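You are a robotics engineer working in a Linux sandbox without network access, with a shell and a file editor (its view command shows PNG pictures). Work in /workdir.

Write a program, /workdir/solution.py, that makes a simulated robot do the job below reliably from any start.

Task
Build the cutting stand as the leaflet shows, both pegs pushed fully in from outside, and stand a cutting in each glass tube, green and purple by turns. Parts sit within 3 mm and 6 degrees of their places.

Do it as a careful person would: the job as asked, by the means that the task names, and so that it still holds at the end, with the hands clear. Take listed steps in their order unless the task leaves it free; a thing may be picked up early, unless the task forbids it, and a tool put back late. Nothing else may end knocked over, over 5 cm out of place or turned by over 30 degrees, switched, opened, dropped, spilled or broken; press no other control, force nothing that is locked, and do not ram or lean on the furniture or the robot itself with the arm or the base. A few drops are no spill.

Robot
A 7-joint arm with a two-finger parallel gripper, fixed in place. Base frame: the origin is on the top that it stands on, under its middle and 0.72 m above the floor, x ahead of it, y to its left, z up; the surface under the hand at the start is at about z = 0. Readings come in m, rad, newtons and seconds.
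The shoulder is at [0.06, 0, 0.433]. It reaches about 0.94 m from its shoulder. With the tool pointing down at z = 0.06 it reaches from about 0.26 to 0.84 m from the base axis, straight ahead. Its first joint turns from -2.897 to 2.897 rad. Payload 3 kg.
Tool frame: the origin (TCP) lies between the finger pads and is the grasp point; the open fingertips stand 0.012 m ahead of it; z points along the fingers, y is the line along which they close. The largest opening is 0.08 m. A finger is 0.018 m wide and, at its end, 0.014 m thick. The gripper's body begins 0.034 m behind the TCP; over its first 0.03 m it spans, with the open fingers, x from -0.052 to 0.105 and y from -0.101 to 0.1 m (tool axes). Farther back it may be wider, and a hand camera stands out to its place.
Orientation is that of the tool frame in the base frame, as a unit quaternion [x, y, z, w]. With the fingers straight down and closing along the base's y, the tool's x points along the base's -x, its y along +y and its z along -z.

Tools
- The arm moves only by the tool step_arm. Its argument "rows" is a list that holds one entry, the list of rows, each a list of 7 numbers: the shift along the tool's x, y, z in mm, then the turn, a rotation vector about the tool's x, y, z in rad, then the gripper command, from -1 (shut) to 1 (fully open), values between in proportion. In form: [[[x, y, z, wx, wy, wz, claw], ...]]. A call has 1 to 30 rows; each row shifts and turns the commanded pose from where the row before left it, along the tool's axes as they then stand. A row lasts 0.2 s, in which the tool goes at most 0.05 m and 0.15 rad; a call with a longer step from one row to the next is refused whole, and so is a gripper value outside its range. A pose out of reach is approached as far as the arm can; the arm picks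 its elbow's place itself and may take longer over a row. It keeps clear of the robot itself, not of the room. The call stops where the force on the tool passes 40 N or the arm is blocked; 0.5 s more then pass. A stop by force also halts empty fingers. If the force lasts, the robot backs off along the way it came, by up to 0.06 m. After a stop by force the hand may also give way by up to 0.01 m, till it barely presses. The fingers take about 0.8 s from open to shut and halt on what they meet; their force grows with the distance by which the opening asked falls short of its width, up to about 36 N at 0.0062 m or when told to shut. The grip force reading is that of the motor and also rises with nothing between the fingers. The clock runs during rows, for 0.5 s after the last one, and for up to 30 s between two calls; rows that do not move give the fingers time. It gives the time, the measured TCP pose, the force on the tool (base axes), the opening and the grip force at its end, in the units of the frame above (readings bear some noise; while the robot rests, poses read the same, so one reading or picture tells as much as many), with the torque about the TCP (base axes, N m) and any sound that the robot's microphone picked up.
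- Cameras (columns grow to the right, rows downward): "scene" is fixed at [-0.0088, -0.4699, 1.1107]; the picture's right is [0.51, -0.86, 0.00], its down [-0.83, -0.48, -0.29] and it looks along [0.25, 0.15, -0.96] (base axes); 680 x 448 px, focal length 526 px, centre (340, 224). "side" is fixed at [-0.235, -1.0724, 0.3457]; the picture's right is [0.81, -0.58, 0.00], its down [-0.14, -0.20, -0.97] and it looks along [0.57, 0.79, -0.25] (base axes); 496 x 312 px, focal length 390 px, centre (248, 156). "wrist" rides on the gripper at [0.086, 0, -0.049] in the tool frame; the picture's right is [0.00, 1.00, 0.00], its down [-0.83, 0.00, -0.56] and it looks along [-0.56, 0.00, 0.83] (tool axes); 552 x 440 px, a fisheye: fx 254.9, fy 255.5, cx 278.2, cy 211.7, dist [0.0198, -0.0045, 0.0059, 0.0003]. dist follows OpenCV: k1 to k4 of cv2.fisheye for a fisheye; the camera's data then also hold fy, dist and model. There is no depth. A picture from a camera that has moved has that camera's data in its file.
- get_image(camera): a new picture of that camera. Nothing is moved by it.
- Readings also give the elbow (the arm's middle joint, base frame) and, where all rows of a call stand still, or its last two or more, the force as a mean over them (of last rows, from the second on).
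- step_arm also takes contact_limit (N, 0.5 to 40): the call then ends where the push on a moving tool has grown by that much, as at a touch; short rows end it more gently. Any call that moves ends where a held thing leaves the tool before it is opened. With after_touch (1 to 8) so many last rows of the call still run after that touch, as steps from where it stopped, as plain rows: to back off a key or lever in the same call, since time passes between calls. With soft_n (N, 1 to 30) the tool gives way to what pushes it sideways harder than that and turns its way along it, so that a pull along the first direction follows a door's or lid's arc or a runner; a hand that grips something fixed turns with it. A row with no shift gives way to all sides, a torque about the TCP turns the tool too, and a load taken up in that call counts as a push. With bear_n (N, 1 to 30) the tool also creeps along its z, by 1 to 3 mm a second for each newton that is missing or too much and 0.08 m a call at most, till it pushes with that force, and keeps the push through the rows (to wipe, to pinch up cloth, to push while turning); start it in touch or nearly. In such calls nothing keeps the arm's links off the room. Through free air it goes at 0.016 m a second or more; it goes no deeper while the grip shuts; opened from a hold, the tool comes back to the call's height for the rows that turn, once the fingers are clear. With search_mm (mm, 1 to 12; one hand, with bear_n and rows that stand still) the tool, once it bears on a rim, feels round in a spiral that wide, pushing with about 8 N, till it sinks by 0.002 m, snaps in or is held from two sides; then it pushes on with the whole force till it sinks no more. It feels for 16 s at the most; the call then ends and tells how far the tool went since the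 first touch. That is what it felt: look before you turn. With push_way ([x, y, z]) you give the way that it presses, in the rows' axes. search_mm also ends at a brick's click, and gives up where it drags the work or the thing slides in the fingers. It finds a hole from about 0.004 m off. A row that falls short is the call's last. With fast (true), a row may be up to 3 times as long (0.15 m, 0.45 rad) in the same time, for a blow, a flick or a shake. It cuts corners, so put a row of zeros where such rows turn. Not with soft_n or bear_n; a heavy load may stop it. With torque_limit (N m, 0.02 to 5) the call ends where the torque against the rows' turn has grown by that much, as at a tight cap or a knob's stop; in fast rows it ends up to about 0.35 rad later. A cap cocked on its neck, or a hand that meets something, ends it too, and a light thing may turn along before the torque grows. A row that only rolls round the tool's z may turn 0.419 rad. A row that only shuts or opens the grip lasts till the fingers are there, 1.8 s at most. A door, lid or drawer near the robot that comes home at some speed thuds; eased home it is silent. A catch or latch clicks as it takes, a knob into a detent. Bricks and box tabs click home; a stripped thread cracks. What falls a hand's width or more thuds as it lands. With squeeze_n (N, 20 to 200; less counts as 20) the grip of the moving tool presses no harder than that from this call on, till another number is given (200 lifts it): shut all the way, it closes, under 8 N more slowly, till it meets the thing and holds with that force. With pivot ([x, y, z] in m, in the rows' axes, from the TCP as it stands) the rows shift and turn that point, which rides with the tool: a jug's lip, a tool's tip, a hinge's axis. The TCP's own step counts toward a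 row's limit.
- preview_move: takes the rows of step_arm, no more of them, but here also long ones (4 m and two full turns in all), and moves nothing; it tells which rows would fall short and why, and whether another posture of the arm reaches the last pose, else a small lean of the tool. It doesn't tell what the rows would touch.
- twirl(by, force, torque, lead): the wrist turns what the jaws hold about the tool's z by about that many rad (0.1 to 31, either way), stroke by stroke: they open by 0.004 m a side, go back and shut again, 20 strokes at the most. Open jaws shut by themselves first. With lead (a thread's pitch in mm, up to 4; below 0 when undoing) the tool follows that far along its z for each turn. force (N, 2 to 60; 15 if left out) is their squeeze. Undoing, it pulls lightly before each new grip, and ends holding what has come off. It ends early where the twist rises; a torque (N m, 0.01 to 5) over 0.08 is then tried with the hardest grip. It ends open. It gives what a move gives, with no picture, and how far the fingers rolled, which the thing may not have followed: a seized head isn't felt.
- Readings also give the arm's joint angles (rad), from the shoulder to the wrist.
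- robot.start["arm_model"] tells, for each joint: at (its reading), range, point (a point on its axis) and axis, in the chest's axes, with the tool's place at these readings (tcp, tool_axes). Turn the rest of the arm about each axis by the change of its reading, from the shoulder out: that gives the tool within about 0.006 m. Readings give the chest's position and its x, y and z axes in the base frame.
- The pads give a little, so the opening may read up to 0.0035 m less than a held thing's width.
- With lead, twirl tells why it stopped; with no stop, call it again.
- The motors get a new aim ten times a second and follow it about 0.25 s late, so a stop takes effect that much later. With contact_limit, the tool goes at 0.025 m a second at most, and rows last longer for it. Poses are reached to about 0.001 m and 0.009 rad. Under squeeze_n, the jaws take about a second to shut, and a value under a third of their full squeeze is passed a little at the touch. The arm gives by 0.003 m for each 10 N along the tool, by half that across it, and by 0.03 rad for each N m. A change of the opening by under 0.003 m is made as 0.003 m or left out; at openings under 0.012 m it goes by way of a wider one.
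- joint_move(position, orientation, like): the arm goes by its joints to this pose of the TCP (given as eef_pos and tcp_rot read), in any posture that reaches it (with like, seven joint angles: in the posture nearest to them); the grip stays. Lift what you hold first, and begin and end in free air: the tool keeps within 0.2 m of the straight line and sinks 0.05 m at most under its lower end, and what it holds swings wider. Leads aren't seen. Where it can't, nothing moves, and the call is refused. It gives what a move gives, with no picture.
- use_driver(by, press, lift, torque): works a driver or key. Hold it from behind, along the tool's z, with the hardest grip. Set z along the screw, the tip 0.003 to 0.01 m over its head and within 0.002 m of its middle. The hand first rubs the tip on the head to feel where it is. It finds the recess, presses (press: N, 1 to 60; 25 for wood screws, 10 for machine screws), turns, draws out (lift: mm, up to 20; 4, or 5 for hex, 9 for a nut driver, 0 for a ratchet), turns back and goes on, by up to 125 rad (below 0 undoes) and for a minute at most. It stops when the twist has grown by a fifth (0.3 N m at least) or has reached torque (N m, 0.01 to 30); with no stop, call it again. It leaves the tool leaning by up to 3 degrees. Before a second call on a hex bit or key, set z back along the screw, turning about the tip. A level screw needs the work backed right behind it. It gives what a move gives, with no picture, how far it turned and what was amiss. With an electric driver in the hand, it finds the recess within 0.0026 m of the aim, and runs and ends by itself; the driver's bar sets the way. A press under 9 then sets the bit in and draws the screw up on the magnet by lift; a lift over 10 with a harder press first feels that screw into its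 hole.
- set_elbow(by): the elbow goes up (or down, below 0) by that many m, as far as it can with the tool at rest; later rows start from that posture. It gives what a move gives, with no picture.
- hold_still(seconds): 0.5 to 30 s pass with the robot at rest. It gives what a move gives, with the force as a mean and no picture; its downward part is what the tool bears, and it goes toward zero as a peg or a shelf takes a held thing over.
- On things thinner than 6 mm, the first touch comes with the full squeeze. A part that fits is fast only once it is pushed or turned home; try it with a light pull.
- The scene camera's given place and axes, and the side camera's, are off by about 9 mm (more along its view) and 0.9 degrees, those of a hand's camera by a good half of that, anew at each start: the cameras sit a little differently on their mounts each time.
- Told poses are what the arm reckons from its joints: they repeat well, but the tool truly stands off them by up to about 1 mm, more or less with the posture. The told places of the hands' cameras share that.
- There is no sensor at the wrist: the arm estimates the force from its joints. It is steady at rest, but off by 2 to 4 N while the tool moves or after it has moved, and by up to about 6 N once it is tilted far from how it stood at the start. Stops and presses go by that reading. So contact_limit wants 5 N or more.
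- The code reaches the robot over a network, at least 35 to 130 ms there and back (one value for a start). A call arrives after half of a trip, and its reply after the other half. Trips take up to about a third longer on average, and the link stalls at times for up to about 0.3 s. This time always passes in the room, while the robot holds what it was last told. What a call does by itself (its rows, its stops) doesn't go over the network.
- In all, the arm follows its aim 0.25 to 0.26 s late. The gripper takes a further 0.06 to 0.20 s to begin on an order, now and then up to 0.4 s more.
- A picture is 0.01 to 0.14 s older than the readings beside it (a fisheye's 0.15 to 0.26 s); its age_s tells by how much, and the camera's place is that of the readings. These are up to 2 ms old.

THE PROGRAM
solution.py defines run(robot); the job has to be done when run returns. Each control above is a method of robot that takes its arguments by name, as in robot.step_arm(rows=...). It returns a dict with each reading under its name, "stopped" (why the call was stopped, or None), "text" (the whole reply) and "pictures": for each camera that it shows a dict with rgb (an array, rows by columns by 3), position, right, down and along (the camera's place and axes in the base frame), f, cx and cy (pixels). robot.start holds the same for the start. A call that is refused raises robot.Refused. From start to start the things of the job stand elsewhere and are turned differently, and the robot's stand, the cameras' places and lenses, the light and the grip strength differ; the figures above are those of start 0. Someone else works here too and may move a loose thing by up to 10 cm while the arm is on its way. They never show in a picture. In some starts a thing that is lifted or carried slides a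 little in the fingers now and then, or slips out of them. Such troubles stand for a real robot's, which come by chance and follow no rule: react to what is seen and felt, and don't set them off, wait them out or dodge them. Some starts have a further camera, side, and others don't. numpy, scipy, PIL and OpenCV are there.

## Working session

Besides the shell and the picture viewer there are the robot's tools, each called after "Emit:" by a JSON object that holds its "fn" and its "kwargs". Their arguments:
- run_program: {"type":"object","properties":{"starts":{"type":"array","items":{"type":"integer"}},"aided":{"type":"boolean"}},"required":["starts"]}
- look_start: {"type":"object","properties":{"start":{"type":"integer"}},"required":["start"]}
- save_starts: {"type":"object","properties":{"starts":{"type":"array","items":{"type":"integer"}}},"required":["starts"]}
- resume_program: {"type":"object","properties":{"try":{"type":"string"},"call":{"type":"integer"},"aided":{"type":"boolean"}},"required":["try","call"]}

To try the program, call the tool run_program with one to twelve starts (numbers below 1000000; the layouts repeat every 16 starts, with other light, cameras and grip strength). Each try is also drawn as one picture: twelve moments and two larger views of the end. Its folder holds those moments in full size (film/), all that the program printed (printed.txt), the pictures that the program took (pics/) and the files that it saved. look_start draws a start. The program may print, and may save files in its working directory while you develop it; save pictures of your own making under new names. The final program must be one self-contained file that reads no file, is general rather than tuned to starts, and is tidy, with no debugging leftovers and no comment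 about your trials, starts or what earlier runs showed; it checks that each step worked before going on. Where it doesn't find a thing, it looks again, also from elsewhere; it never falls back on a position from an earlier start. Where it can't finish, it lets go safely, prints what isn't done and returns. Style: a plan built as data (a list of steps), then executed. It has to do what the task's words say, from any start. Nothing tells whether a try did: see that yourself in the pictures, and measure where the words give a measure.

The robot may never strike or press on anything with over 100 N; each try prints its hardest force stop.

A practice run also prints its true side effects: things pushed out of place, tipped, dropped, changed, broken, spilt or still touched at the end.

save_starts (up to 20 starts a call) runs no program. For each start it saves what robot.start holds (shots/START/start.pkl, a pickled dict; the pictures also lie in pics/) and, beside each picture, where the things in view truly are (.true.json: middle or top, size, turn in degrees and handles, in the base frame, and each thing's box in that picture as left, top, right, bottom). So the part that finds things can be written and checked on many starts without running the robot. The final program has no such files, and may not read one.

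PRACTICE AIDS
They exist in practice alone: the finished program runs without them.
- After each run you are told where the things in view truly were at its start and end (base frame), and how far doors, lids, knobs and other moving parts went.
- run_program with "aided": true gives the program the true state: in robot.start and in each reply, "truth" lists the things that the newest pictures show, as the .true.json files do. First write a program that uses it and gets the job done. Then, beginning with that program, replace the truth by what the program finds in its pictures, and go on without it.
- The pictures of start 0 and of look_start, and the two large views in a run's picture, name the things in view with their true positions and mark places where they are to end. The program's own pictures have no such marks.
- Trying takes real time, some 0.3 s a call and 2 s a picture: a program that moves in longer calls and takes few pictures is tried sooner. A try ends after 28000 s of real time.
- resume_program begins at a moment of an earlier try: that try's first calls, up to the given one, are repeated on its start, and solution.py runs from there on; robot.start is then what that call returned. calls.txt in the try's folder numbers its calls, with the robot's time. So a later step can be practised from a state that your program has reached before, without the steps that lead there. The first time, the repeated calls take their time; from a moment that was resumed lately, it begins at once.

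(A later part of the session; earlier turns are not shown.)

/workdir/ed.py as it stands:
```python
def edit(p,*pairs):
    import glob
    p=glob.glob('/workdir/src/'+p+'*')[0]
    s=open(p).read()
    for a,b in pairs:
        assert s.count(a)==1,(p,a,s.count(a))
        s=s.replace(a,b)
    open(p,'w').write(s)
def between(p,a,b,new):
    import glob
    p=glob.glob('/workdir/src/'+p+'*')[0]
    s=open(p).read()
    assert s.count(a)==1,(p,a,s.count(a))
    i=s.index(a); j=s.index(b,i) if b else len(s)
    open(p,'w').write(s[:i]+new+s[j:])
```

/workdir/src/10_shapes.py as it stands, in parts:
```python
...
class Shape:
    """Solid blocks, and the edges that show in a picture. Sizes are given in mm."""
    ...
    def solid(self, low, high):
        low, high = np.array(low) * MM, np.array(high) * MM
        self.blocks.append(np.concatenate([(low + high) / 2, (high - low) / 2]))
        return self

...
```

```bash
cd /workdir && cat src/00_head.py src/10_shapes.py
```

```text
"""Builds the cutting stand, fills it with glass tubes and stands a cutting in each tube."""
import collections
import contextlib
import copy
import functools
import heapq
import itertools

import cv2
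import numpy as np
from scipy.optimize import least_squares
from scipy.spatial.transform import Rotation

MM = 1e-3
DEG = np.pi / 180
EX, EY, EZ = np.eye(3)


class Trouble(Exception):
    """A step didn't work out; it may be tried again."""


# ---------------------------------------------------------------- poses (4 x 4, metres)

def unit(v):
    v = np.asarray(v, float)
    return v / np.maximum(np.linalg.norm(v, axis=-1, keepdims=True), 1e-12)


def pose(position=(0, 0, 0), turn=(0, 0, 0)):
    """The pose with this position and this rotation vector; both may be stacks."""
    position, turn = np.broadcast_arrays(np.asarray(position, float), np.asarray(turn, float))
    T = np.zeros(position.shape[:-1] + (4, 4))
    T[..., :3, :3] = Rotation.from_rotvec(turn.reshape(-1, 3).copy()).as_matrix().reshape(turn.shape + (3,))
    T[..., :3, 3] = position
    T[..., 3, 3] = 1
    return T


def turned(yaw):
    return pose(turn=np.multiply.outer(yaw, EZ))


def spot(x, y, z, yaw=0.0):
    """A pose from mm and degrees."""
    return pose(np.array([x, y, z]) * MM, yaw * DEG * EZ)


def frame(position, z, x):
    """The pose whose z axis is z and whose x axis is as near to x as can be."""
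    z = unit(z)
    x = unit(x - z * np.dot(x, z))
    T = np.eye(4)
    T[:3] = np.column_stack([x, np.cross(z, x), z, position])
    return T


def inv(T):
    return np.linalg.inv(T)


def moved(T, shift):
    """The pose T, shifted in the base's axes."""
    T = T.copy()
    T[..., :3, 3] += shift
    return T


def carry(T, points):
    return np.asarray(points) @ T[:3, :3].T + T[:3, 3]


def twist(T):
    """Shift and rotation vector of a pose, as six numbers."""
    return np.concatenate([T[:3, 3], Rotation.from_matrix(T[:3, :3]).as_rotvec()])


def gap(A, B):
    """Distance and angle between two poses."""
    d = twist(inv(A) @ B)
    return np.linalg.norm(d[:3]), np.linalg.norm(d[3:])


def blend(A, B, share):
    d = twist(inv(A) @ B)
    return A @ pose(np.multiply.outer(share, d[:3]), np.multiply.outer(share, d[3:]))


def heading(angle):
    return np.array([np.cos(angle), np.sin(angle), 0.0])


def yaw_of(T):
    return np.arctan2(T[1, 0], T[0, 0])


def steps(reach, step):
    """Offsets from -reach to reach, the small ones first."""
    count = int(round(reach / step))
    return np.array(sorted(np.arange(-count, count + 1) * step, key=abs))


# ---------------------------------------------------------------- shapes of the things

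class Shape:
    """Solid blocks, and the edges that show in a picture. Sizes are given in mm."""

    SAMPLES = np.linspace(-0.4, 0.4, 5)

    def __init__(self, piece=7.0, opaque=True):
        self.piece, self.opaque = piece, opaque
        self.points = np.zeros((0, 5, 3))
        self.outward = np.zeros((0, 3))
        self.blocks, self.bores, self.rods, self.feet = [], [], [], []

    def _add(self, points, outward):
        self.points = np.concatenate([self.points, points * MM])
        self.outward = np.concatenate([self.outward, np.broadcast_to(unit(outward), (len(points), 3))])

    def _shares(self, length, least=1):
        count = max(least, int(round(length / self.piece)))
        return (np.arange(count)[:, None] + 0.5 + self.SAMPLES) / count

    def line(self, a, b, outward):
        a, b = np.array(a, float), np.array(b, float)
        trim = unit(b - a) * min(1.0, 0.1 * np.linalg.norm(b - a))
        a, b = a + trim, b - trim
        self._add(a + self._shares(np.linalg.norm(b - a))[..., None] * (b - a), outward)
        return self

    def ring(self, centre, radius, radial, axial, axis=2):
        """A circle round an axis; its edge faces outward by these shares of the radius and of the axis."""
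        angle = 2 * np.pi * self._shares(2 * np.pi * radius, 12)
        spoke = np.roll(np.stack([0 * angle, np.cos(angle), np.sin(angle)], -1), axis, -1)
        self._add(np.array(centre) + radius * spoke, radial * spoke[:, 2] + axial * np.eye(3)[axis])
        return self

    def oblong(self, centre, half, axis, radial, axial):
        """A rectangle square to an axis."""
        axes = np.eye(3)
        for i, j in itertools.permutations([k for k in range(3) if k != axis]):
            for side in (-1, 1):
                middle = np.array(centre) + side * half[i] * axes[i]
                self.line(middle - half[j] * axes[j], middle + half[j] * axes[j],
                          radial * side * axes[i] + axial * axes[axis])
        return self

    def solid(self, low, high):
        low, high = np.array(low) * MM, np.array(high) * MM
        self.blocks.append(np.concatenate([(low + high) / 2, (high - low) / 2]))
        return self

    def box(self, low, high, foot=True):
        """A block with its edges; foot tells whether the lower ones are among them."""
        low, high = np.array(low, float), np.array(high, float)
        centre, half = (low + high) / 2, (high - low) / 2
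        for side in (1, -1) if foot else (1,):
            self.oblong(centre + side * half[2] * EZ, half, 2, 1, side)
        for sx, sy in itertools.product((-1, 1), repeat=2):
            corner = centre + half * [sx, sy, 0]
            self.line(corner - half[2] * EZ, corner + half[2] * EZ, [sx, sy, 0])
        return self.solid(low, high)

    def bore(self, centre, half, axis, is_round, sides=(-1, 1)):
        """A hole in the last block."""
        centre = np.array(centre, float)
        for side in sides:
            mouth = centre + side * half[axis] * np.eye(3)[axis]
            if is_round:
                self.ring(mouth, half[0], -1, side)
            else:
                self.oblong(mouth, half, axis, -1, side)
        self.bores.append((len(self.blocks) - 1, centre * MM, np.array(half) * MM, is_round))
        return self

    def rod(self, a, b, radius, facing=(0, 0, 0)):
        """A cylinder, or the quarter of one that faces this way, of which the outlines show."""
        a, b = np.array(a, float), np.array(b, float)
        spine = a + self._shares(np.linalg.norm(b - a))[..., None] * (b - a)
        self.rods.append((spine * MM, unit(b - a), radius * MM, unit(facing)))
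        return self

    def cushion(self, centre, half, fillet):
        """A block with rounded edges."""
        centre, core = np.array(centre), np.array(half) - fillet
        for axis, *sides in itertools.product(range(3), (-1, 1), (-1, 1)):
            facing, along = np.roll([0, *sides], axis), np.eye(3)[axis]
            self.rod(centre + core * (facing - along), centre + core * (facing + along), fillet, facing)
        return self.solid(centre - core - 0.7 * fillet, centre + core + 0.7 * fillet)

    def foot(self, radius, fillet):
        """The rounded lower end of a cylinder that stands on the origin."""
        self.feet.append((np.pi * self._shares(np.pi * radius, 8)[..., None], radius * MM, fillet * MM))
        return self

    def radius(self):
        return max(np.linalg.norm(np.abs(block[:3]) + block[3:]) for block in self.blocks)

    def edges(self, eye):
        """Pieces of edge, five points each, and their outward directions, for an eye at this place."""
        points, outward = [self.points], [self.outward]
        for spine, axis, radius, facing in self.rods:
            away = eye - spine[0, 0]
            away = away - axis * (away @ axis)
            share = min(radius / np.linalg.norm(away), 0.99)
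            for side in (-1, 1):
                normal = share * unit(away) + side * np.sqrt(1 - share ** 2) * np.cross(axis, unit(away))
                if (normal - 0.68 * facing) @ facing >= 0:
                    points.append(spine + radius * normal)
                    outward.append(np.tile(normal, (len(spine), 1)))
        for angle, radius, fillet in self.feet:
            side = unit(np.cross(eye, EZ))
            normal = np.cos(angle) * side + np.sin(angle) * np.cross(unit(eye), side)
            points.append((radius - fillet) * unit(normal * [1, 1, 0]) + fillet * (normal + EZ))
            outward.append(normal[:, 2])
        return np.concatenate(points), np.concatenate(outward)

    def hides(self, eye, points):
        """Which points lie behind the blocks for an eye at this place."""
        hidden = np.zeros(len(points), bool)
        ray = points - eye
        ray[np.abs(ray) < 1e-9] = 1e-9
        for index, block in enumerate(self.blocks):
            a, b = (block[:3] - block[3:] - eye) / ray, (block[:3] + block[3:] - eye) / ray
            near, far = np.minimum(a, b).max(1).clip(0), np.maximum(a, b).min(1).clip(None, 1)
            hit = near < far
            if not hit.any():
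                continue
            passage = eye + np.stack([near, far])[..., None] * ray
            for owner, centre, half, is_round in self.bores:
                if owner == index:
                    off = np.abs(passage - centre) / (half + 1e-5)
                    inside = off.max(-1) < 1
                    if is_round:
                        inside &= np.hypot(off[..., 0], off[..., 1]) < 1
                    hit &= ~inside.all(0)
            hidden |= hit
        return hidden


HOLES = np.arange(-2, 3) * 40.0     # mm along the stand
RACK_HOLES = np.arange(-2, 3) * 50.0
END_AT = 118.0
BASE_TOP, CUP_DEPTH = 22.0, 3.0
TENON, LOW_SEAT, TOP_SEAT, END_TOP, PEG_HEIGHT = 18.0, 24.0, 66.0, 101.0, 84.3
RAIL_THICK = 10.0
TUBE_LENGTH, TUBE_RADIUS = 115.0, 12.4
STEM_LENGTH, STEM_RADIUS, LEAF_AT = 157.0, 2.5, 130.0
SHEET = 8.0                         # the tray and the board are this thick


def base_shape():
    """Origin in the middle of the top, x along it."""
    s = Shape().box([-138, -42, -BASE_TOP], [138, 42, 0], foot=False)
    for x in (-END_AT, END_AT):
        s.bore([x, 0, -10], [6.3, 15.5, 10], 2, False, sides=(1,))
    for x in HOLES:
        s.bore([x, 0, -CUP_DEPTH / 2], [13.5, 13.5, CUP_DEPTH / 2], 2, True, sides=(1,))
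    return s


def rail_shape(slot):
    """Origin in the middle of the rail, x along it."""
    half = RAIL_THICK / 2
    s = Shape().box([-138, -28, -half], [138, 28, half])
    for x in (-END_AT, END_AT):
        s.bore([x, 0, 0], [6.3, slot / 2, half], 2, False)
    for x in HOLES:
        s.bore([x, 0, 0], [13, 13, half], 2, True)
    return s


def end_shape():
    """Origin between the shoulders that rest on the base, x through the thickness, z up."""
    s, half = Shape(5.0), 5.9
    profile = [(0, -TENON), (15, -TENON), (15, 0), (26, 0), (26, LOW_SEAT), (20, LOW_SEAT), (20, TOP_SEAT),
               (14, TOP_SEAT), (14, END_TOP - 2.5), (11.6, END_TOP), (0, END_TOP)]
    for side in (-1, 1):
        corners = np.array([(0, side * y, z) for y, z in profile])
        normals = side * np.cross(unit(np.diff(corners, axis=0)), EX)
        for a, b, normal in zip(corners, corners[1:], normals):
            for face in (-1, 1):
                s.line(a + half * face * EX, b + half * face * EX, normal + face * EX)
        for corner, before, after in zip(corners[1:], normals, normals[1:]):
            s.line(corner - half * EX, corner + half * EX, before + after)
    for width, low, high in ((15, -TENON, 0), (26, 0, LOW_SEAT), (20, LOW_SEAT, TOP_SEAT),
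                             (11.6, END_TOP - 2.5, END_TOP), (14, TOP_SEAT, END_TOP - 2.5)):
        s.solid([-half, -width, low], [half, width, high])
    return s.bore([0, 0, PEG_HEIGHT], [half, 4.5, 4.4], 0, False)


def peg_shape():
    """Origin where the shaft leaves the head, x along the shaft."""
    s = Shape(4.0).cushion([-8, 0, 0], [8, 7, 7], 2).rod([1, 0, 0], [20.5, 0, 0], 4.1)
    s.ring([20.5, 0, 0], 4.1, 1, 0, axis=0).ring([24, 0, 0], 2.8, 0.3, 1, axis=0)
    return s.solid([0, -2.8, -2.8], [23.7, 2.8, 2.8])


def tube_shape():
    """Origin in the middle of the bottom, z up."""
    s = Shape(opaque=False).rod([0, 0, 10], [0, 0, TUBE_LENGTH - 5], TUBE_RADIUS).foot(TUBE_RADIUS, 10)
    s.ring([0, 0, TUBE_LENGTH], 13.5, 1, 1).ring([0, 0, TUBE_LENGTH], 12, -1, 1)
    return s.solid([-TUBE_RADIUS, -TUBE_RADIUS, 0], [TUBE_RADIUS, TUBE_RADIUS, TUBE_LENGTH])


def cutting_shape():
    """Origin at the cut end, z along the stem, y along the wide pair of leaves."""
    s = Shape(opaque=False).solid([-STEM_RADIUS, -STEM_RADIUS, 0], [STEM_RADIUS, STEM_RADIUS, LEAF_AT])
    s.solid([-10, -22, LEAF_AT], [10, 22, LEAF_AT + 12]).solid([-4, -34, LEAF_AT + 5], [4, 34, LEAF_AT + 12])
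    return s.solid([-16, -10, LEAF_AT + 13], [16, 10, STEM_LENGTH])


def sheet_shape(half, low, high):
    """A flat sheet with rounded corners."""
    s = Shape(10.0).solid([-half, low, 0], [half, high, SHEET])
    for y, side in ((low, -1), (high, 1)):
        s.line([15 - half, y, SHEET], [half - 15, y, SHEET], [0, side, 1])
        s.line([side * half, low + 15, SHEET], [side * half, high - 15, SHEET], [side, 0, 1])
    return s


def board_shape():
    """Origin on the table under the middle of the tubes' rack, x along it, y towards the cuttings' rack."""
    s = sheet_shape(130, -75, 205).box([-122, 100, SHEET], [122, 130, 58]).box([-122, -20, SHEET], [122, 20, 48])
    for x in RACK_HOLES:
        s.bore([x, 0, 28], [13.4, 13.4, 20], 2, True, sides=(1,))
    return s


def tray_shape():
    """Origin on the table under the lower rail's place, x along the rails, y away from the ends' holder."""
    s = sheet_shape(140, -134.5, 125.5).box([-30, -110, SHEET], [120, -70.5, 26])
    for x in (-62, 62):
        s.solid([x - 4, -35, SHEET], [x + 4, 122, 14.5])
    return s.solid([-127, -81, SHEET], [-55, -73, 10.5])


LEAFLET_LEAN = pose([0, 0, 0.003], -30 * DEG * EX)


def leaflet_shape():
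    """Origin in the middle of the lower edge, z up the page, y behind it, where its prop and foot are."""
    s = Shape(14.0).solid([-210, 0, 0], [210, 170, 297]).oblong([0, 0, 148.5], [210, 0, 148.5], 1, 1, -1)
    s.oblong([101.5, 0, 46], [91, 0, 28], 1, 0, -1)
    for height in (96, 183, 269):
        s.line([-200, 0, height], [200, 0, height], -EY)
    return s


def counter_shape():
    """The kitchen counter with what stands on it, in the board's axes."""
    return Shape(opaque=False).solid([-345, 424, 0], [900, 1200, 185]).solid([-345, 680, 0], [900, 1200, 450])


def mounting_shape():
    """The robot's plate with the pedestal and the pole, and the arm's foot, in the base frame."""
    s = Shape().solid([-198, -131, 68], [147, 217, 100]).solid([-110, -110, 0], [110, 110, 68])
    s.solid([-195, 138, 100], [-131, 202, 1200])
    return s.solid([-102, -96, 100], [90, 96, 190]).solid([-30, -62, 100], [130, 62, 250])


def table_shape():
    return Shape(opaque=False).solid([-2000, -2000, -200], [2000, 2000, 0])


@functools.lru_cache(None)
def hand_shape(opening, camera=True):
    """The fingers, the body with its box, the flange and the camera, in the tool's axes."""
    s, y = Shape(), opening / MM / 2
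    for inner, outer, low, high in ((0, 14, -6, 12), (7, 22, -18, -4), (12, 27, -36, -16)):
        s.solid([-9.5, y + inner, low], [9.5, y + outer, high]).solid([-9.5, -y - outer, low], [9.5, -y - inner, high])
    s.solid([-23, -103, -60], [23, 103, -34]).solid([-32, -105, -125], [32, 105, -60])
    s.solid([-53, -18, -84], [-23, 18, -37]).solid([-75, -75, -152], [45, 45, -108])
    return s.solid([68, -17, -88], [110, 17, -38]).solid([28, -7, -102], [80, 7, -68]) if camera else s


class Body:
    """A thing with its pose T: in the base frame, or in the axes of the body that it rides on."""

    def __init__(self, name, shape, T=None, parent=None, kind=None, colour=None):
        self.name, self.shape, self.kind, self.colour = name, shape, kind or name, colour
        self.T, self.parent = np.eye(4) if T is None else T, parent

    def chain(self):
        """The body itself and all that carry it."""
        return [self] + (self.parent.chain() if self.parent else [])

    def at(self, tool=None):
        """The pose in the base frame; tool, if given, stands for the pose of the hand."""
        if self.name == "hand" and tool is not None:
            return tool
        return self.parent.at(tool) @ self.T if self.parent else self.T

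    def ride(self, parent):
        """Stays where it is, but goes with this body from now on."""
        T = self.at()
        self.parent, self.T = parent, inv(parent.at()) @ T if parent else T

    def put(self, T):
        self.T = inv(self.parent.at()) @ T if self.parent else T
```

```bash
cd /workdir && python - <<'E'
from ed import edit
edit('10',("""    s = Shape().solid([-198, -131, 68], [147, 217, 100]).solid([-110, -110, 0], [110, 110, 68])
    s.solid([-195, 138, 100], [-131, 202, 1200])
""","""    s = Shape().solid([-198, -131, 68], [147, 217, 100]).solid([-195, 138, 100], [-131, 202, 1200])
    for x, y in ((110, 45), (85, 85), (45, 110)):
        s.solid([-x, -y, 0], [x, y, 68])
"""))
E
./build.sh; cat src/30_reach.py src/40_arm.py
```

```text
2527 solution.py


# ---------------------------------------------------------------- the arm's geometry

SHOULDER = np.array([0.06, 0.0, 0.433])
UPPER_ARM, FOREARM = np.array([0.0825, 0, 0.316]), np.array([-0.0825, 0, 0.384])
WRIST_OFFSET, HAND_LENGTH = 0.088, 0.207
Q_LOW = np.array([-2.862, -1.727, -2.862, 0.105, -2.862, -0.575, -3.647])
Q_HIGH = np.array([2.862, 1.727, 2.862, 3.036, 2.862, 3.124, 2.076])
# Balls that cover the links: link, place in its axes, radius (mm).
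BALLS = np.array([
    [0, 0, 0, -170, 62], [0, 0, -25, -100, 66], [0, 0, -62, -30, 66], [0, 0, -66, 0, 64],
    [1, 0, 66, 0, 64], [1, 0, 62, 30, 66], [1, 0, 25, 100, 66], [1, 0, 0, 160, 62],
    [2, -82, 0, -100, 62], [2, -50, 25, -55, 64], [2, 0, 56, 0, 58],
    [3, 0, -56, 0, 58], [3, -50, -25, 55, 64], [3, -82, 0, 100, 62],
    [4, 0, 0, -235, 60], [4, 0, 42, -185, 54], [4, 0, 76, -135, 40], [4, 0, 84, -85, 40], [4, 0, 76, -40, 46],
    [4, 0, 70, 0, 54],
    [5, 0, 5, 0, 56], [5, -44, 0, -5, 58], [5, -88, 0, -10, 54], [5, -88, 0, 40, 50]])
BALL_LINK, BALL_AT, BALL_RADIUS = BALLS[:, 0], BALLS[:, 1:4] * MM, BALLS[:, 4] * MM


def about(axis, angle):
    """Rotation matrices about one of the three axes."""
    R = np.zeros(np.shape(angle) + (3, 3))
    i, j = (axis + 1) % 3, (axis + 2) % 3
    R[..., axis, axis] = 1
    R[..., i, i] = R[..., j, j] = np.cos(angle)
    R[..., j, i], R[..., i, j] = np.sin(angle), -np.sin(angle)
    return R


def wrap(angle, middle=0.0):
    return (angle - middle + np.pi) % (2 * np.pi) - np.pi + middle


def forward(q):
    """The tool's pose and the middles of the balls, for a stack of postures."""
    turns = [about(2, q[..., 0])]
    for joint in range(1, 7):
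        turns.append(turns[-1] @ about(1 if joint % 2 else 2, q[..., joint]))
    elbow = SHOULDER + turns[2] @ UPPER_ARM
    wrist = elbow + turns[3] @ FOREARM
    tool = pose(wrist - WRIST_OFFSET * turns[5][..., 0] + HAND_LENGTH * turns[6][..., 2])
    tool[..., :3, :3] = turns[6]
    origins = [SHOULDER, SHOULDER, elbow, elbow, wrist, wrist]
    return tool, np.stack([origins[link] + turns[link] @ at for link, at in zip(BALL_LINK, BALL_AT)], -2)


def postures(T, last=np.linspace(Q_LOW[6] + 0.02, Q_HIGH[6] - 0.02, 100)):
    """The postures that reach a pose of the tool, at these angles of the last joint."""
    R6 = T[:3, :3] @ about(2, -last)
    span = T[:3, 3] - HAND_LENGTH * T[:3, 2] + WRIST_OFFSET * R6[..., 0] - SHOULDER
    a, b = np.linalg.norm(UPPER_ARM), np.linalg.norm(FOREARM)
    straight = np.arctan2(UPPER_ARM[0], UPPER_ARM[2]) - np.arctan2(FOREARM[0], FOREARM[2])
    found = []
    with np.errstate(invalid="ignore"):
        q4 = straight + np.arccos(((span ** 2).sum(-1) - a * a - b * b) / (2 * a * b))
        span4 = UPPER_ARM @ about(1, q4) + FOREARM
        span6 = np.einsum("nji,nj->ni", R6, span)
        swing = np.arccos(span4[:, 2] / np.hypot(span6[:, 0], span6[:, 2]))
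        for side in (1, -1):
            q6 = wrap(np.arctan2(-span6[:, 0], span6[:, 2]) + side * swing, 1.27)
            span5 = np.einsum("nij,nj->ni", about(1, q6), span6)
            q5 = wrap(np.arctan2(span4[:, 1], span4[:, 0]) - np.arctan2(span5[:, 1], span5[:, 0]))
            R3 = R6 @ about(1, -q6) @ about(2, -q5) @ about(1, -q4)
            for lean in (1, -1):
                q1 = np.arctan2(lean * R3[:, 1, 2], lean * R3[:, 0, 2])
                q3 = np.arctan2(lean * R3[:, 2, 1], -lean * R3[:, 2, 0])
                found.append(np.stack([q1, lean * np.arccos(R3[:, 2, 2].clip(-1, 1)), q3, q4, q5, q6, last], -1))
        q = np.concatenate(found)
        return q[((q > Q_LOW) & (q < Q_HIGH)).all(-1)]


def strain(q):
    """How awkward postures are: near a joint's limit, stretched out, or twisted away from elbow-up."""
    spare = np.minimum(q - Q_LOW, Q_HIGH - q)
    spare[..., 3] = np.minimum(3 * (Q_HIGH[3] - q[..., 3]), q[..., 3] - 0.6)
    return (8 * (np.maximum(0.4 - spare, 0) ** 2).sum(-1) + 0.25 * q[..., 2] ** 2 + 0.12 * q[..., 4] ** 2
            + 0.4 * np.maximum(np.abs(q[..., 0]) - 2.0, 0))


def follow(q, poses):
    """The posture q and those that follow it along these poses; None where the arm can't go on smoothly."""
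    path = [q]
    for T in poses:
        options = postures(T, q[6] + np.linspace(-0.5, 0.5, 41))
        jump = np.linalg.norm(options - q, axis=-1)
        if not len(options) or jump.min() > 0.9:
            return None
        q = options[np.argmin(jump + 0.3 * strain(options))]
        path.append(q)


def spare_reach(poses):
    """By how much poses are within reach, by a quick test that passes all that the arm can reach, and some more."""
    span = poses[..., :3, 3] - HAND_LENGTH * poses[..., :3, 2] - SHOULDER
    along = (span * poses[..., :3, 2]).sum(-1)
    across = np.sqrt(np.maximum((span ** 2).sum(-1) - along ** 2, 0))
    return np.minimum(0.718 - np.hypot(along, across - WRIST_OFFSET), np.hypot(along, across + WRIST_OFFSET) - 0.22)


def line_up(corners, shift=0.012, turn=0.1):
    """Poses close together along the straight ways from each of these poses to the next."""
    poses = [corners[0][None]]
    for A, B in zip(corners, corners[1:]):
        distance, angle = gap(A, B)
        count = int(np.ceil(max(distance / shift, angle / turn, 1e-6)))
        poses.append(blend(A, B, np.arange(1, count + 1) / count))
    return np.concatenate(poses)


# ---------------------------------------------------------------- free room

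FAR = 0.03      # gaps are measured up to this
ARM_MARGIN, SWING_MARGIN = 0.012, 0.025
LEAST_GAP = {"mounting": 3.0, "leaflet": 4.0, "counter": 8.0, "cutting": -9.0}     # mm; leaves may be brushed


def placed(poses, shape):
    """Middles, axes and half sizes of a shape's blocks at each of these poses."""
    blocks = np.array(shape.blocks)
    middle = np.einsum("kij,mj->kmi", poses[:, :3, :3], blocks[:, :3]) + poses[:, None, :3, 3]
    return (middle.reshape(-1, 3), np.repeat(poses[:, :3, :3], len(blocks), 0), np.tile(blocks[:, 3:], (len(poses), 1)))


def block_gaps(a, b):
    """At least how far blocks are apart, pair by pair, by their separating axes."""
    (middle_a, axes_a, half_a), (middle_b, axes_b, half_b) = a, b
    R = axes_a.transpose(0, 2, 1) @ axes_b
    t = np.einsum("nki,nk->ni", axes_a, middle_b - middle_a)
    size, i, j = np.abs(R), [1, 2, 0], [2, 0, 1]
    faces_a = np.abs(t) - half_a - np.einsum("nij,nj->ni", size, half_b)
    faces_b = np.abs(np.einsum("nij,ni->nj", R, t)) - half_b - np.einsum("nij,ni->nj", size, half_a)
    crossed = (np.abs(t[:, j, None] * R[:, i] - t[:, i, None] * R[:, j])
               - half_a[:, i, None] * size[:, j] - half_a[:, j, None] * size[:, i]
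               - half_b[:, None, i] * size[:, :, j] - half_b[:, None, j] * size[:, :, i])
    sine = np.sqrt(np.maximum(1 - R ** 2, 1e-9))
    crossed = np.where(sine > 0.05, crossed / sine, -1).reshape(-1, 9)
    return np.hstack([faces_a, faces_b, crossed]).max(1)


def ball_gaps(middles, radii, blocks):
    """Gaps between balls (..., balls, 3) and blocks, as (..., balls, blocks)."""
    centre, axes, half = blocks
    off = np.abs(np.einsum("...nk,nki->...ni", middles[..., None, :] - centre, axes)) - half
    return np.linalg.norm(np.maximum(off, 0), axis=-1) - radii[:, None]


class Room:
    """The blocks of these bodies, to be kept clear of."""

    def __init__(self, bodies):
        parts = [placed(body.at()[None], body.shape) for body in bodies]
        self.blocks = tuple(np.concatenate(column) for column in zip(*parts))
        self.extent = np.einsum("nij,nj->ni", np.abs(self.blocks[1]), self.blocks[2])
        self.least = np.array([LEAST_GAP.get(body.kind, 0.7) * MM for body in bodies for _ in body.shape.blocks])

    def gaps(self, poses, shape, far=FAR):
        """For a shape at each of these poses, the gap to each block of the room, up to far."""
        middle, axes, half = placed(poses, shape)
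        extent = np.einsum("nij,nj->ni", np.abs(axes), half) + far
        near = np.ones((len(middle), len(self.extent)), bool)
        for axis in range(3):
            near &= np.abs(middle[:, axis, None] - self.blocks[0][:, axis]) < extent[:, axis, None] + self.extent[:, axis]
        mine, theirs = np.nonzero(near)
        gaps = np.full(near.shape, far)
        gaps[mine, theirs] = block_gaps((middle[mine], axes[mine], half[mine]), [c[theirs] for c in self.blocks])
        return gaps.reshape(len(poses), -1, len(self.extent)).min(1).clip(None, far)

    def tightness(self, poses, shape, exempt=None):
        """A cost for each pose that grows as the shape comes near to blocks, and is infinite where it's too near.

        exempt gives for each block a gap that is accepted as it is.
        """
        chunks = np.array_split(poses, len(poses) // 800 + 1)
        gaps = np.concatenate([self.gaps(chunk, shape, 0.016) for chunk in chunks if len(chunk)] or [self.least[None][:0]])
        if exempt is not None:
            gaps[gaps >= exempt] = FAR
        cost = np.where(self.least < 0, 0.25 * (1 - gaps / 0.004).clip(0) ** 2, (1 - (gaps - self.least) / 0.007).clip(0) ** 2)
        return np.where((gaps < self.least).any(1), np.inf, cost.sum(1))

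    def gap(self, poses, shape):
        return self.gaps(poses, shape).min(1)

    def arm_gap(self, q, loads):
        """For a stack of postures, the least gap round the arm's links: to the room, to each other and to the loads.

        loads lists the shapes that go with the tool, each with its pose in the tool's axes.
        """
        tool, balls = forward(q)
        column, inner, outer, wrist = BALL_LINK <= 1, BALL_LINK <= 2, BALL_LINK >= 2, BALL_LINK >= 4
        apart = np.linalg.norm(balls[:, column, None] - balls[:, None, wrist], axis=-1)
        least = (apart - BALL_RADIUS[column, None] - BALL_RADIUS[wrist]).min((1, 2)) + 0.01
        tall = self.blocks[0][:, 2] + self.extent[:, 2] > balls[:, outer, 2].min() - BALL_RADIUS.max() - FAR
        gaps = ball_gaps(balls[:, outer], BALL_RADIUS[outer], [c[tall] for c in self.blocks])
        least = np.minimum(least, gaps.min((1, 2), initial=FAR))
        for shape, T in loads:
            back = inv(tool @ T)
            local = np.einsum("kij,knj->kni", back[:, :3, :3], balls[:, inner]) + back[:, None, :3, 3]
            least = np.minimum(least, ball_gaps(local, BALL_RADIUS[inner], placed(np.eye(4)[None], shape)).min((1, 2)))
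        return least

    def load_gap(self, tools, loads):
        return np.min([self.gap(tools @ T, shape) for shape, T in loads], 0)

    def posture_path(self, corners, loads, near=None):
        """The easiest postures along these poses of the tool that keep clear, with their cost; or (inf, None)."""
        options = postures(corners[0])
        cost = strain(options) + (0 if near is None else 0.12 * np.abs(options - near).sum(-1))
        options, cost = options[np.argsort(cost)], np.sort(cost)
        poses = line_up(corners, 0.05, 0.3)[1:]
        for _ in range(6):
            if not len(options):
                break
            if self.arm_gap(options[:1], loads)[0] > ARM_MARGIN:
                path = follow(options[0], poses)
                if path is not None and self.arm_gap(path, loads).min() > ARM_MARGIN:
                    return cost[0] - strain(path[0]) + strain(path).max(), path
            other = np.abs(options - options[0]).max(-1) > 0.5
            options, cost = options[other], cost[other]
        return np.inf, None

    def swing_clear(self, a, b, loads):
        """Whether the arm can go straight by its joints from one posture to another."""
        q = np.linspace(a, b, int(np.abs(b - a).max() / 0.035) + 3)
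        tools = forward(q)[0]
        places = tools[:, :3, 3]
        share = np.clip((places - places[0]) @ unit(places[-1] - places[0]), 0, np.linalg.norm(places[-1] - places[0]))
        stray = np.linalg.norm(places - places[0] - share[:, None] * unit(places[-1] - places[0]), axis=-1)
        if stray.max() > 0.17 or places[:, 2].min() < places[[0, -1], 2].min() - 0.035:
            return False
        gaps = np.minimum(self.load_gap(tools, loads), self.arm_gap(q, loads))
        gone = np.abs(q - a).max(-1)
        leeway = np.minimum(gaps[0] + 0.05 * gone, gaps[-1] + 0.05 * gone[::-1]) - 0.002
        return bool((gaps >= np.minimum(SWING_MARGIN, leeway)).all())

    def exits(self, q, loads):
        """Postures in freer air, near and far, that the tool reaches from this one on a straight line."""
        tool, found = forward(q)[0], []
        ways = [EZ, -tool[:3, 2]] + [unit(up * EZ + heading(turn * DEG)) for up in (2, 0.6) for turn in range(0, 360, 45)]
        lines = pose(np.arange(27)[:, None] * 0.01 * np.array(ways)[:, None]) @ tool
        gaps = self.load_gap(lines.reshape(-1, 4, 4), loads).reshape(len(ways), -1)
        for length in (6, 15, 26):
            least = gaps[:, :length + 1].min(1)
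            cost = np.array(ways) @ -EZ - 150 * gaps[:, length] - 60 * least
            for index in np.argsort(cost):
                path = follow(q, lines[index, length % 5 + 5:length + 1:5]) if least[index] > min(gaps[0, 0] - MM, 0.005) else None
                if path is not None and self.arm_gap(path[1:], loads).min() > ARM_MARGIN:
                    found.append(path[-1])
                    break
        return found

    def route(self, start, goal, loads, barred):
        """The shortest way from one posture to another that has none of the barred legs; None if there is none.

        Each leg is a posture, and whether it takes a careful straight move of the tool, as in a tight spot.
        """
        def allowed(a, b):
            return all(np.abs(np.array([a, b]) - leg).max() > 0.1 for leg in barred)

        if allowed(start, goal) and self.swing_clear(start, goal, loads):
            return [(goal, False)]
        first, last = self.exits(start, loads), self.exits(goal, loads)
        hubs = [np.array([np.arctan2(*(forward(q)[0][:3, 3] - SHOULDER)[1::-1]).clip(-2.6, 2.6), -0.2, 0, 2.15, 0, 1.19, q[6]])
                for q in (start, goal)]
        nodes = [start] + first + hubs + [(a + b) / 2 for a in first[-2:] for b in last[-2:]] + last + [goal]
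        queue, reached = [(0.0, 0, 0, False, [])], set()
        while queue:
            length, i, j, straight, legs = heapq.heappop(queue)
            if j in reached or j and not (allowed(nodes[i], nodes[j]) and (straight or self.swing_clear(nodes[i], nodes[j], loads))):
                continue
            reached.add(j)
            if j == len(nodes) - 1:
                return [(nodes[k], straight) for k, straight in legs]
            for k in set(range(len(nodes))) - reached:
                tight = j == 0 and k <= len(first) or k == len(nodes) - 1 and j >= k - len(last)
                for straight in {False, tight}:
                    cost = np.abs(nodes[k] - nodes[j]).max() * (1 + 4 * straight) + 0.5 + 2 * straight
                    heapq.heappush(queue, (length + cost, j, k, straight, legs + [(k, straight)]))
        return None


# ---------------------------------------------------------------- driving the arm

WIDEST = 0.08
ROW_TIME = 0.2


class Arm:
    """The robot's controls, in terms of poses in the base frame."""

    def __init__(self, robot):
        self.robot = robot
        self.mishaps = (Trouble, robot.Refused, ValueError, LookupError)       # what may end a step early
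        self.hand = Body("hand", None)
        self.mounts = collections.defaultdict(Mount)
        self._note(robot.start)
        self.aim = self.T       # the commanded pose, from which the next rows go on
        self.opening = min(self.width, WIDEST)
        self.first = {name: self._view(name, picture) for name, picture in robot.start["pictures"].items()}
        self.at_rest = True

    @property
    def T(self):
        return self.hand.T

    def _note(self, reply):
        self.hand.T = pose(reply["eef_pos"])
        self.hand.T[:3, :3] = Rotation.from_quat(reply["tcp_rot"]).as_matrix()
        self.q, self.stopped = np.array(reply["joint angles"], float), reply.get("stopped")
        self.width, self.squeeze = reply["width"], reply["grasp_force"]
        self.force = np.array(reply["force"], float)  # dev
        self.hand.shape = hand_shape(round(self.width, 3))
        self.at_rest = False

    def _view(self, camera, picture):
        return View(picture, self.mounts[camera], self.T, round(self.width, 3))

    def _send(self, moves, **options):
        claw = float(np.clip(2 * self.opening / WIDEST - 1, -1, 1))
        rows = [[float(v) for v in move * [1e3, 1e3, 1e3, 1, 1, 1]] + [claw] for move in moves]
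        self._note(self.robot.step_arm(rows=[rows], **options))

    def _arrived(self, aim):
        """Notes the commanded pose, unless the tool has stayed far from it."""
        distance, angle = gap(self.T, aim)
        near = distance < 0.005 and angle < 0.04
        self.aim = aim if near else self.T
        return near

    def glide(self, corners, speed=0.06, touch=None, rest=False, **options):
        """Goes straight from pose to pose; touch (N) ends it at a contact. Tells whether it got there."""
        way = [self.aim] + list(corners)
        poses = line_up(way, speed * ROW_TIME, 0.06)
        moves = [twist(move) for move in inv(poses[:-1]) @ poses[1:]] + [np.zeros(6)] * (2 if rest else 0)
        if touch:
            options["contact_limit"] = touch
        for some in np.array_split(np.array(moves), -(-len(moves) // 30)):
            self._send(some, **options)
            if self.stopped:
                poses = line_up(way, 0.0003, 0.003)
                self._arrived(poses[np.argmin(((poses - self.T)[:, :3] ** 2 @ [0.01, 0.01, 0.01, 1]).sum(1))])
                return False
        self.at_rest = rest
        return self._arrived(way[-1])

    def land(self, T, tip, axis, tolerances):
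        """Goes to T, and comes at it anew along an axis till a tip is as near to its place as the tolerances ask.

        tip is in the tool's axes; each tolerance is a direction, divided by the miss that is allowed along it.
        """
        way = [T]
        for _ in range(8):
            self.aim = blend(self.aim, self.T, 0.4)
            if not self.glide(way, touch=10, rest=True):
                return False
            note("      land", (carry(self.T, tip) - carry(T, tip)) @ tolerances.T)  # dev
            if np.linalg.norm(tolerances @ (carry(self.T, tip) - carry(T, tip))) < 1:
                break
            way = [moved(T, 0.002 * axis), T]
        return True

    def jaws(self, opening, squeeze=None):
        self.opening = min(opening, WIDEST)
        self._send(np.zeros((3, 6)), **({"squeeze_n": squeeze} if squeeze else {}))
        self.at_rest = True

    def swing(self, q):
        """Goes by its joints to this posture, in halves if the robot won't do it at once. Tells whether it got there."""
        T = forward(q)[0]
        try:
            self._note(self.robot.joint_move(position=T[:3, 3].tolist(), like=q.tolist(),
                                             orientation=Rotation.from_matrix(T[:3, :3]).as_quat().tolist()))
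        except self.robot.Refused:
            return np.abs(q - self.q).max() > 0.6 and self.swing((self.q + q) / 2) and self.swing(q)
        self._arrived(T)
        return not self.stopped

    def look(self, camera="wrist"):
        if not self.at_rest:
            self._send(np.zeros((1, 6)))
            self.at_rest = True
        view = self._view(camera, self.robot.get_image(camera=camera)["pictures"][camera])
        self.hand.T = view.tool
        return view
```

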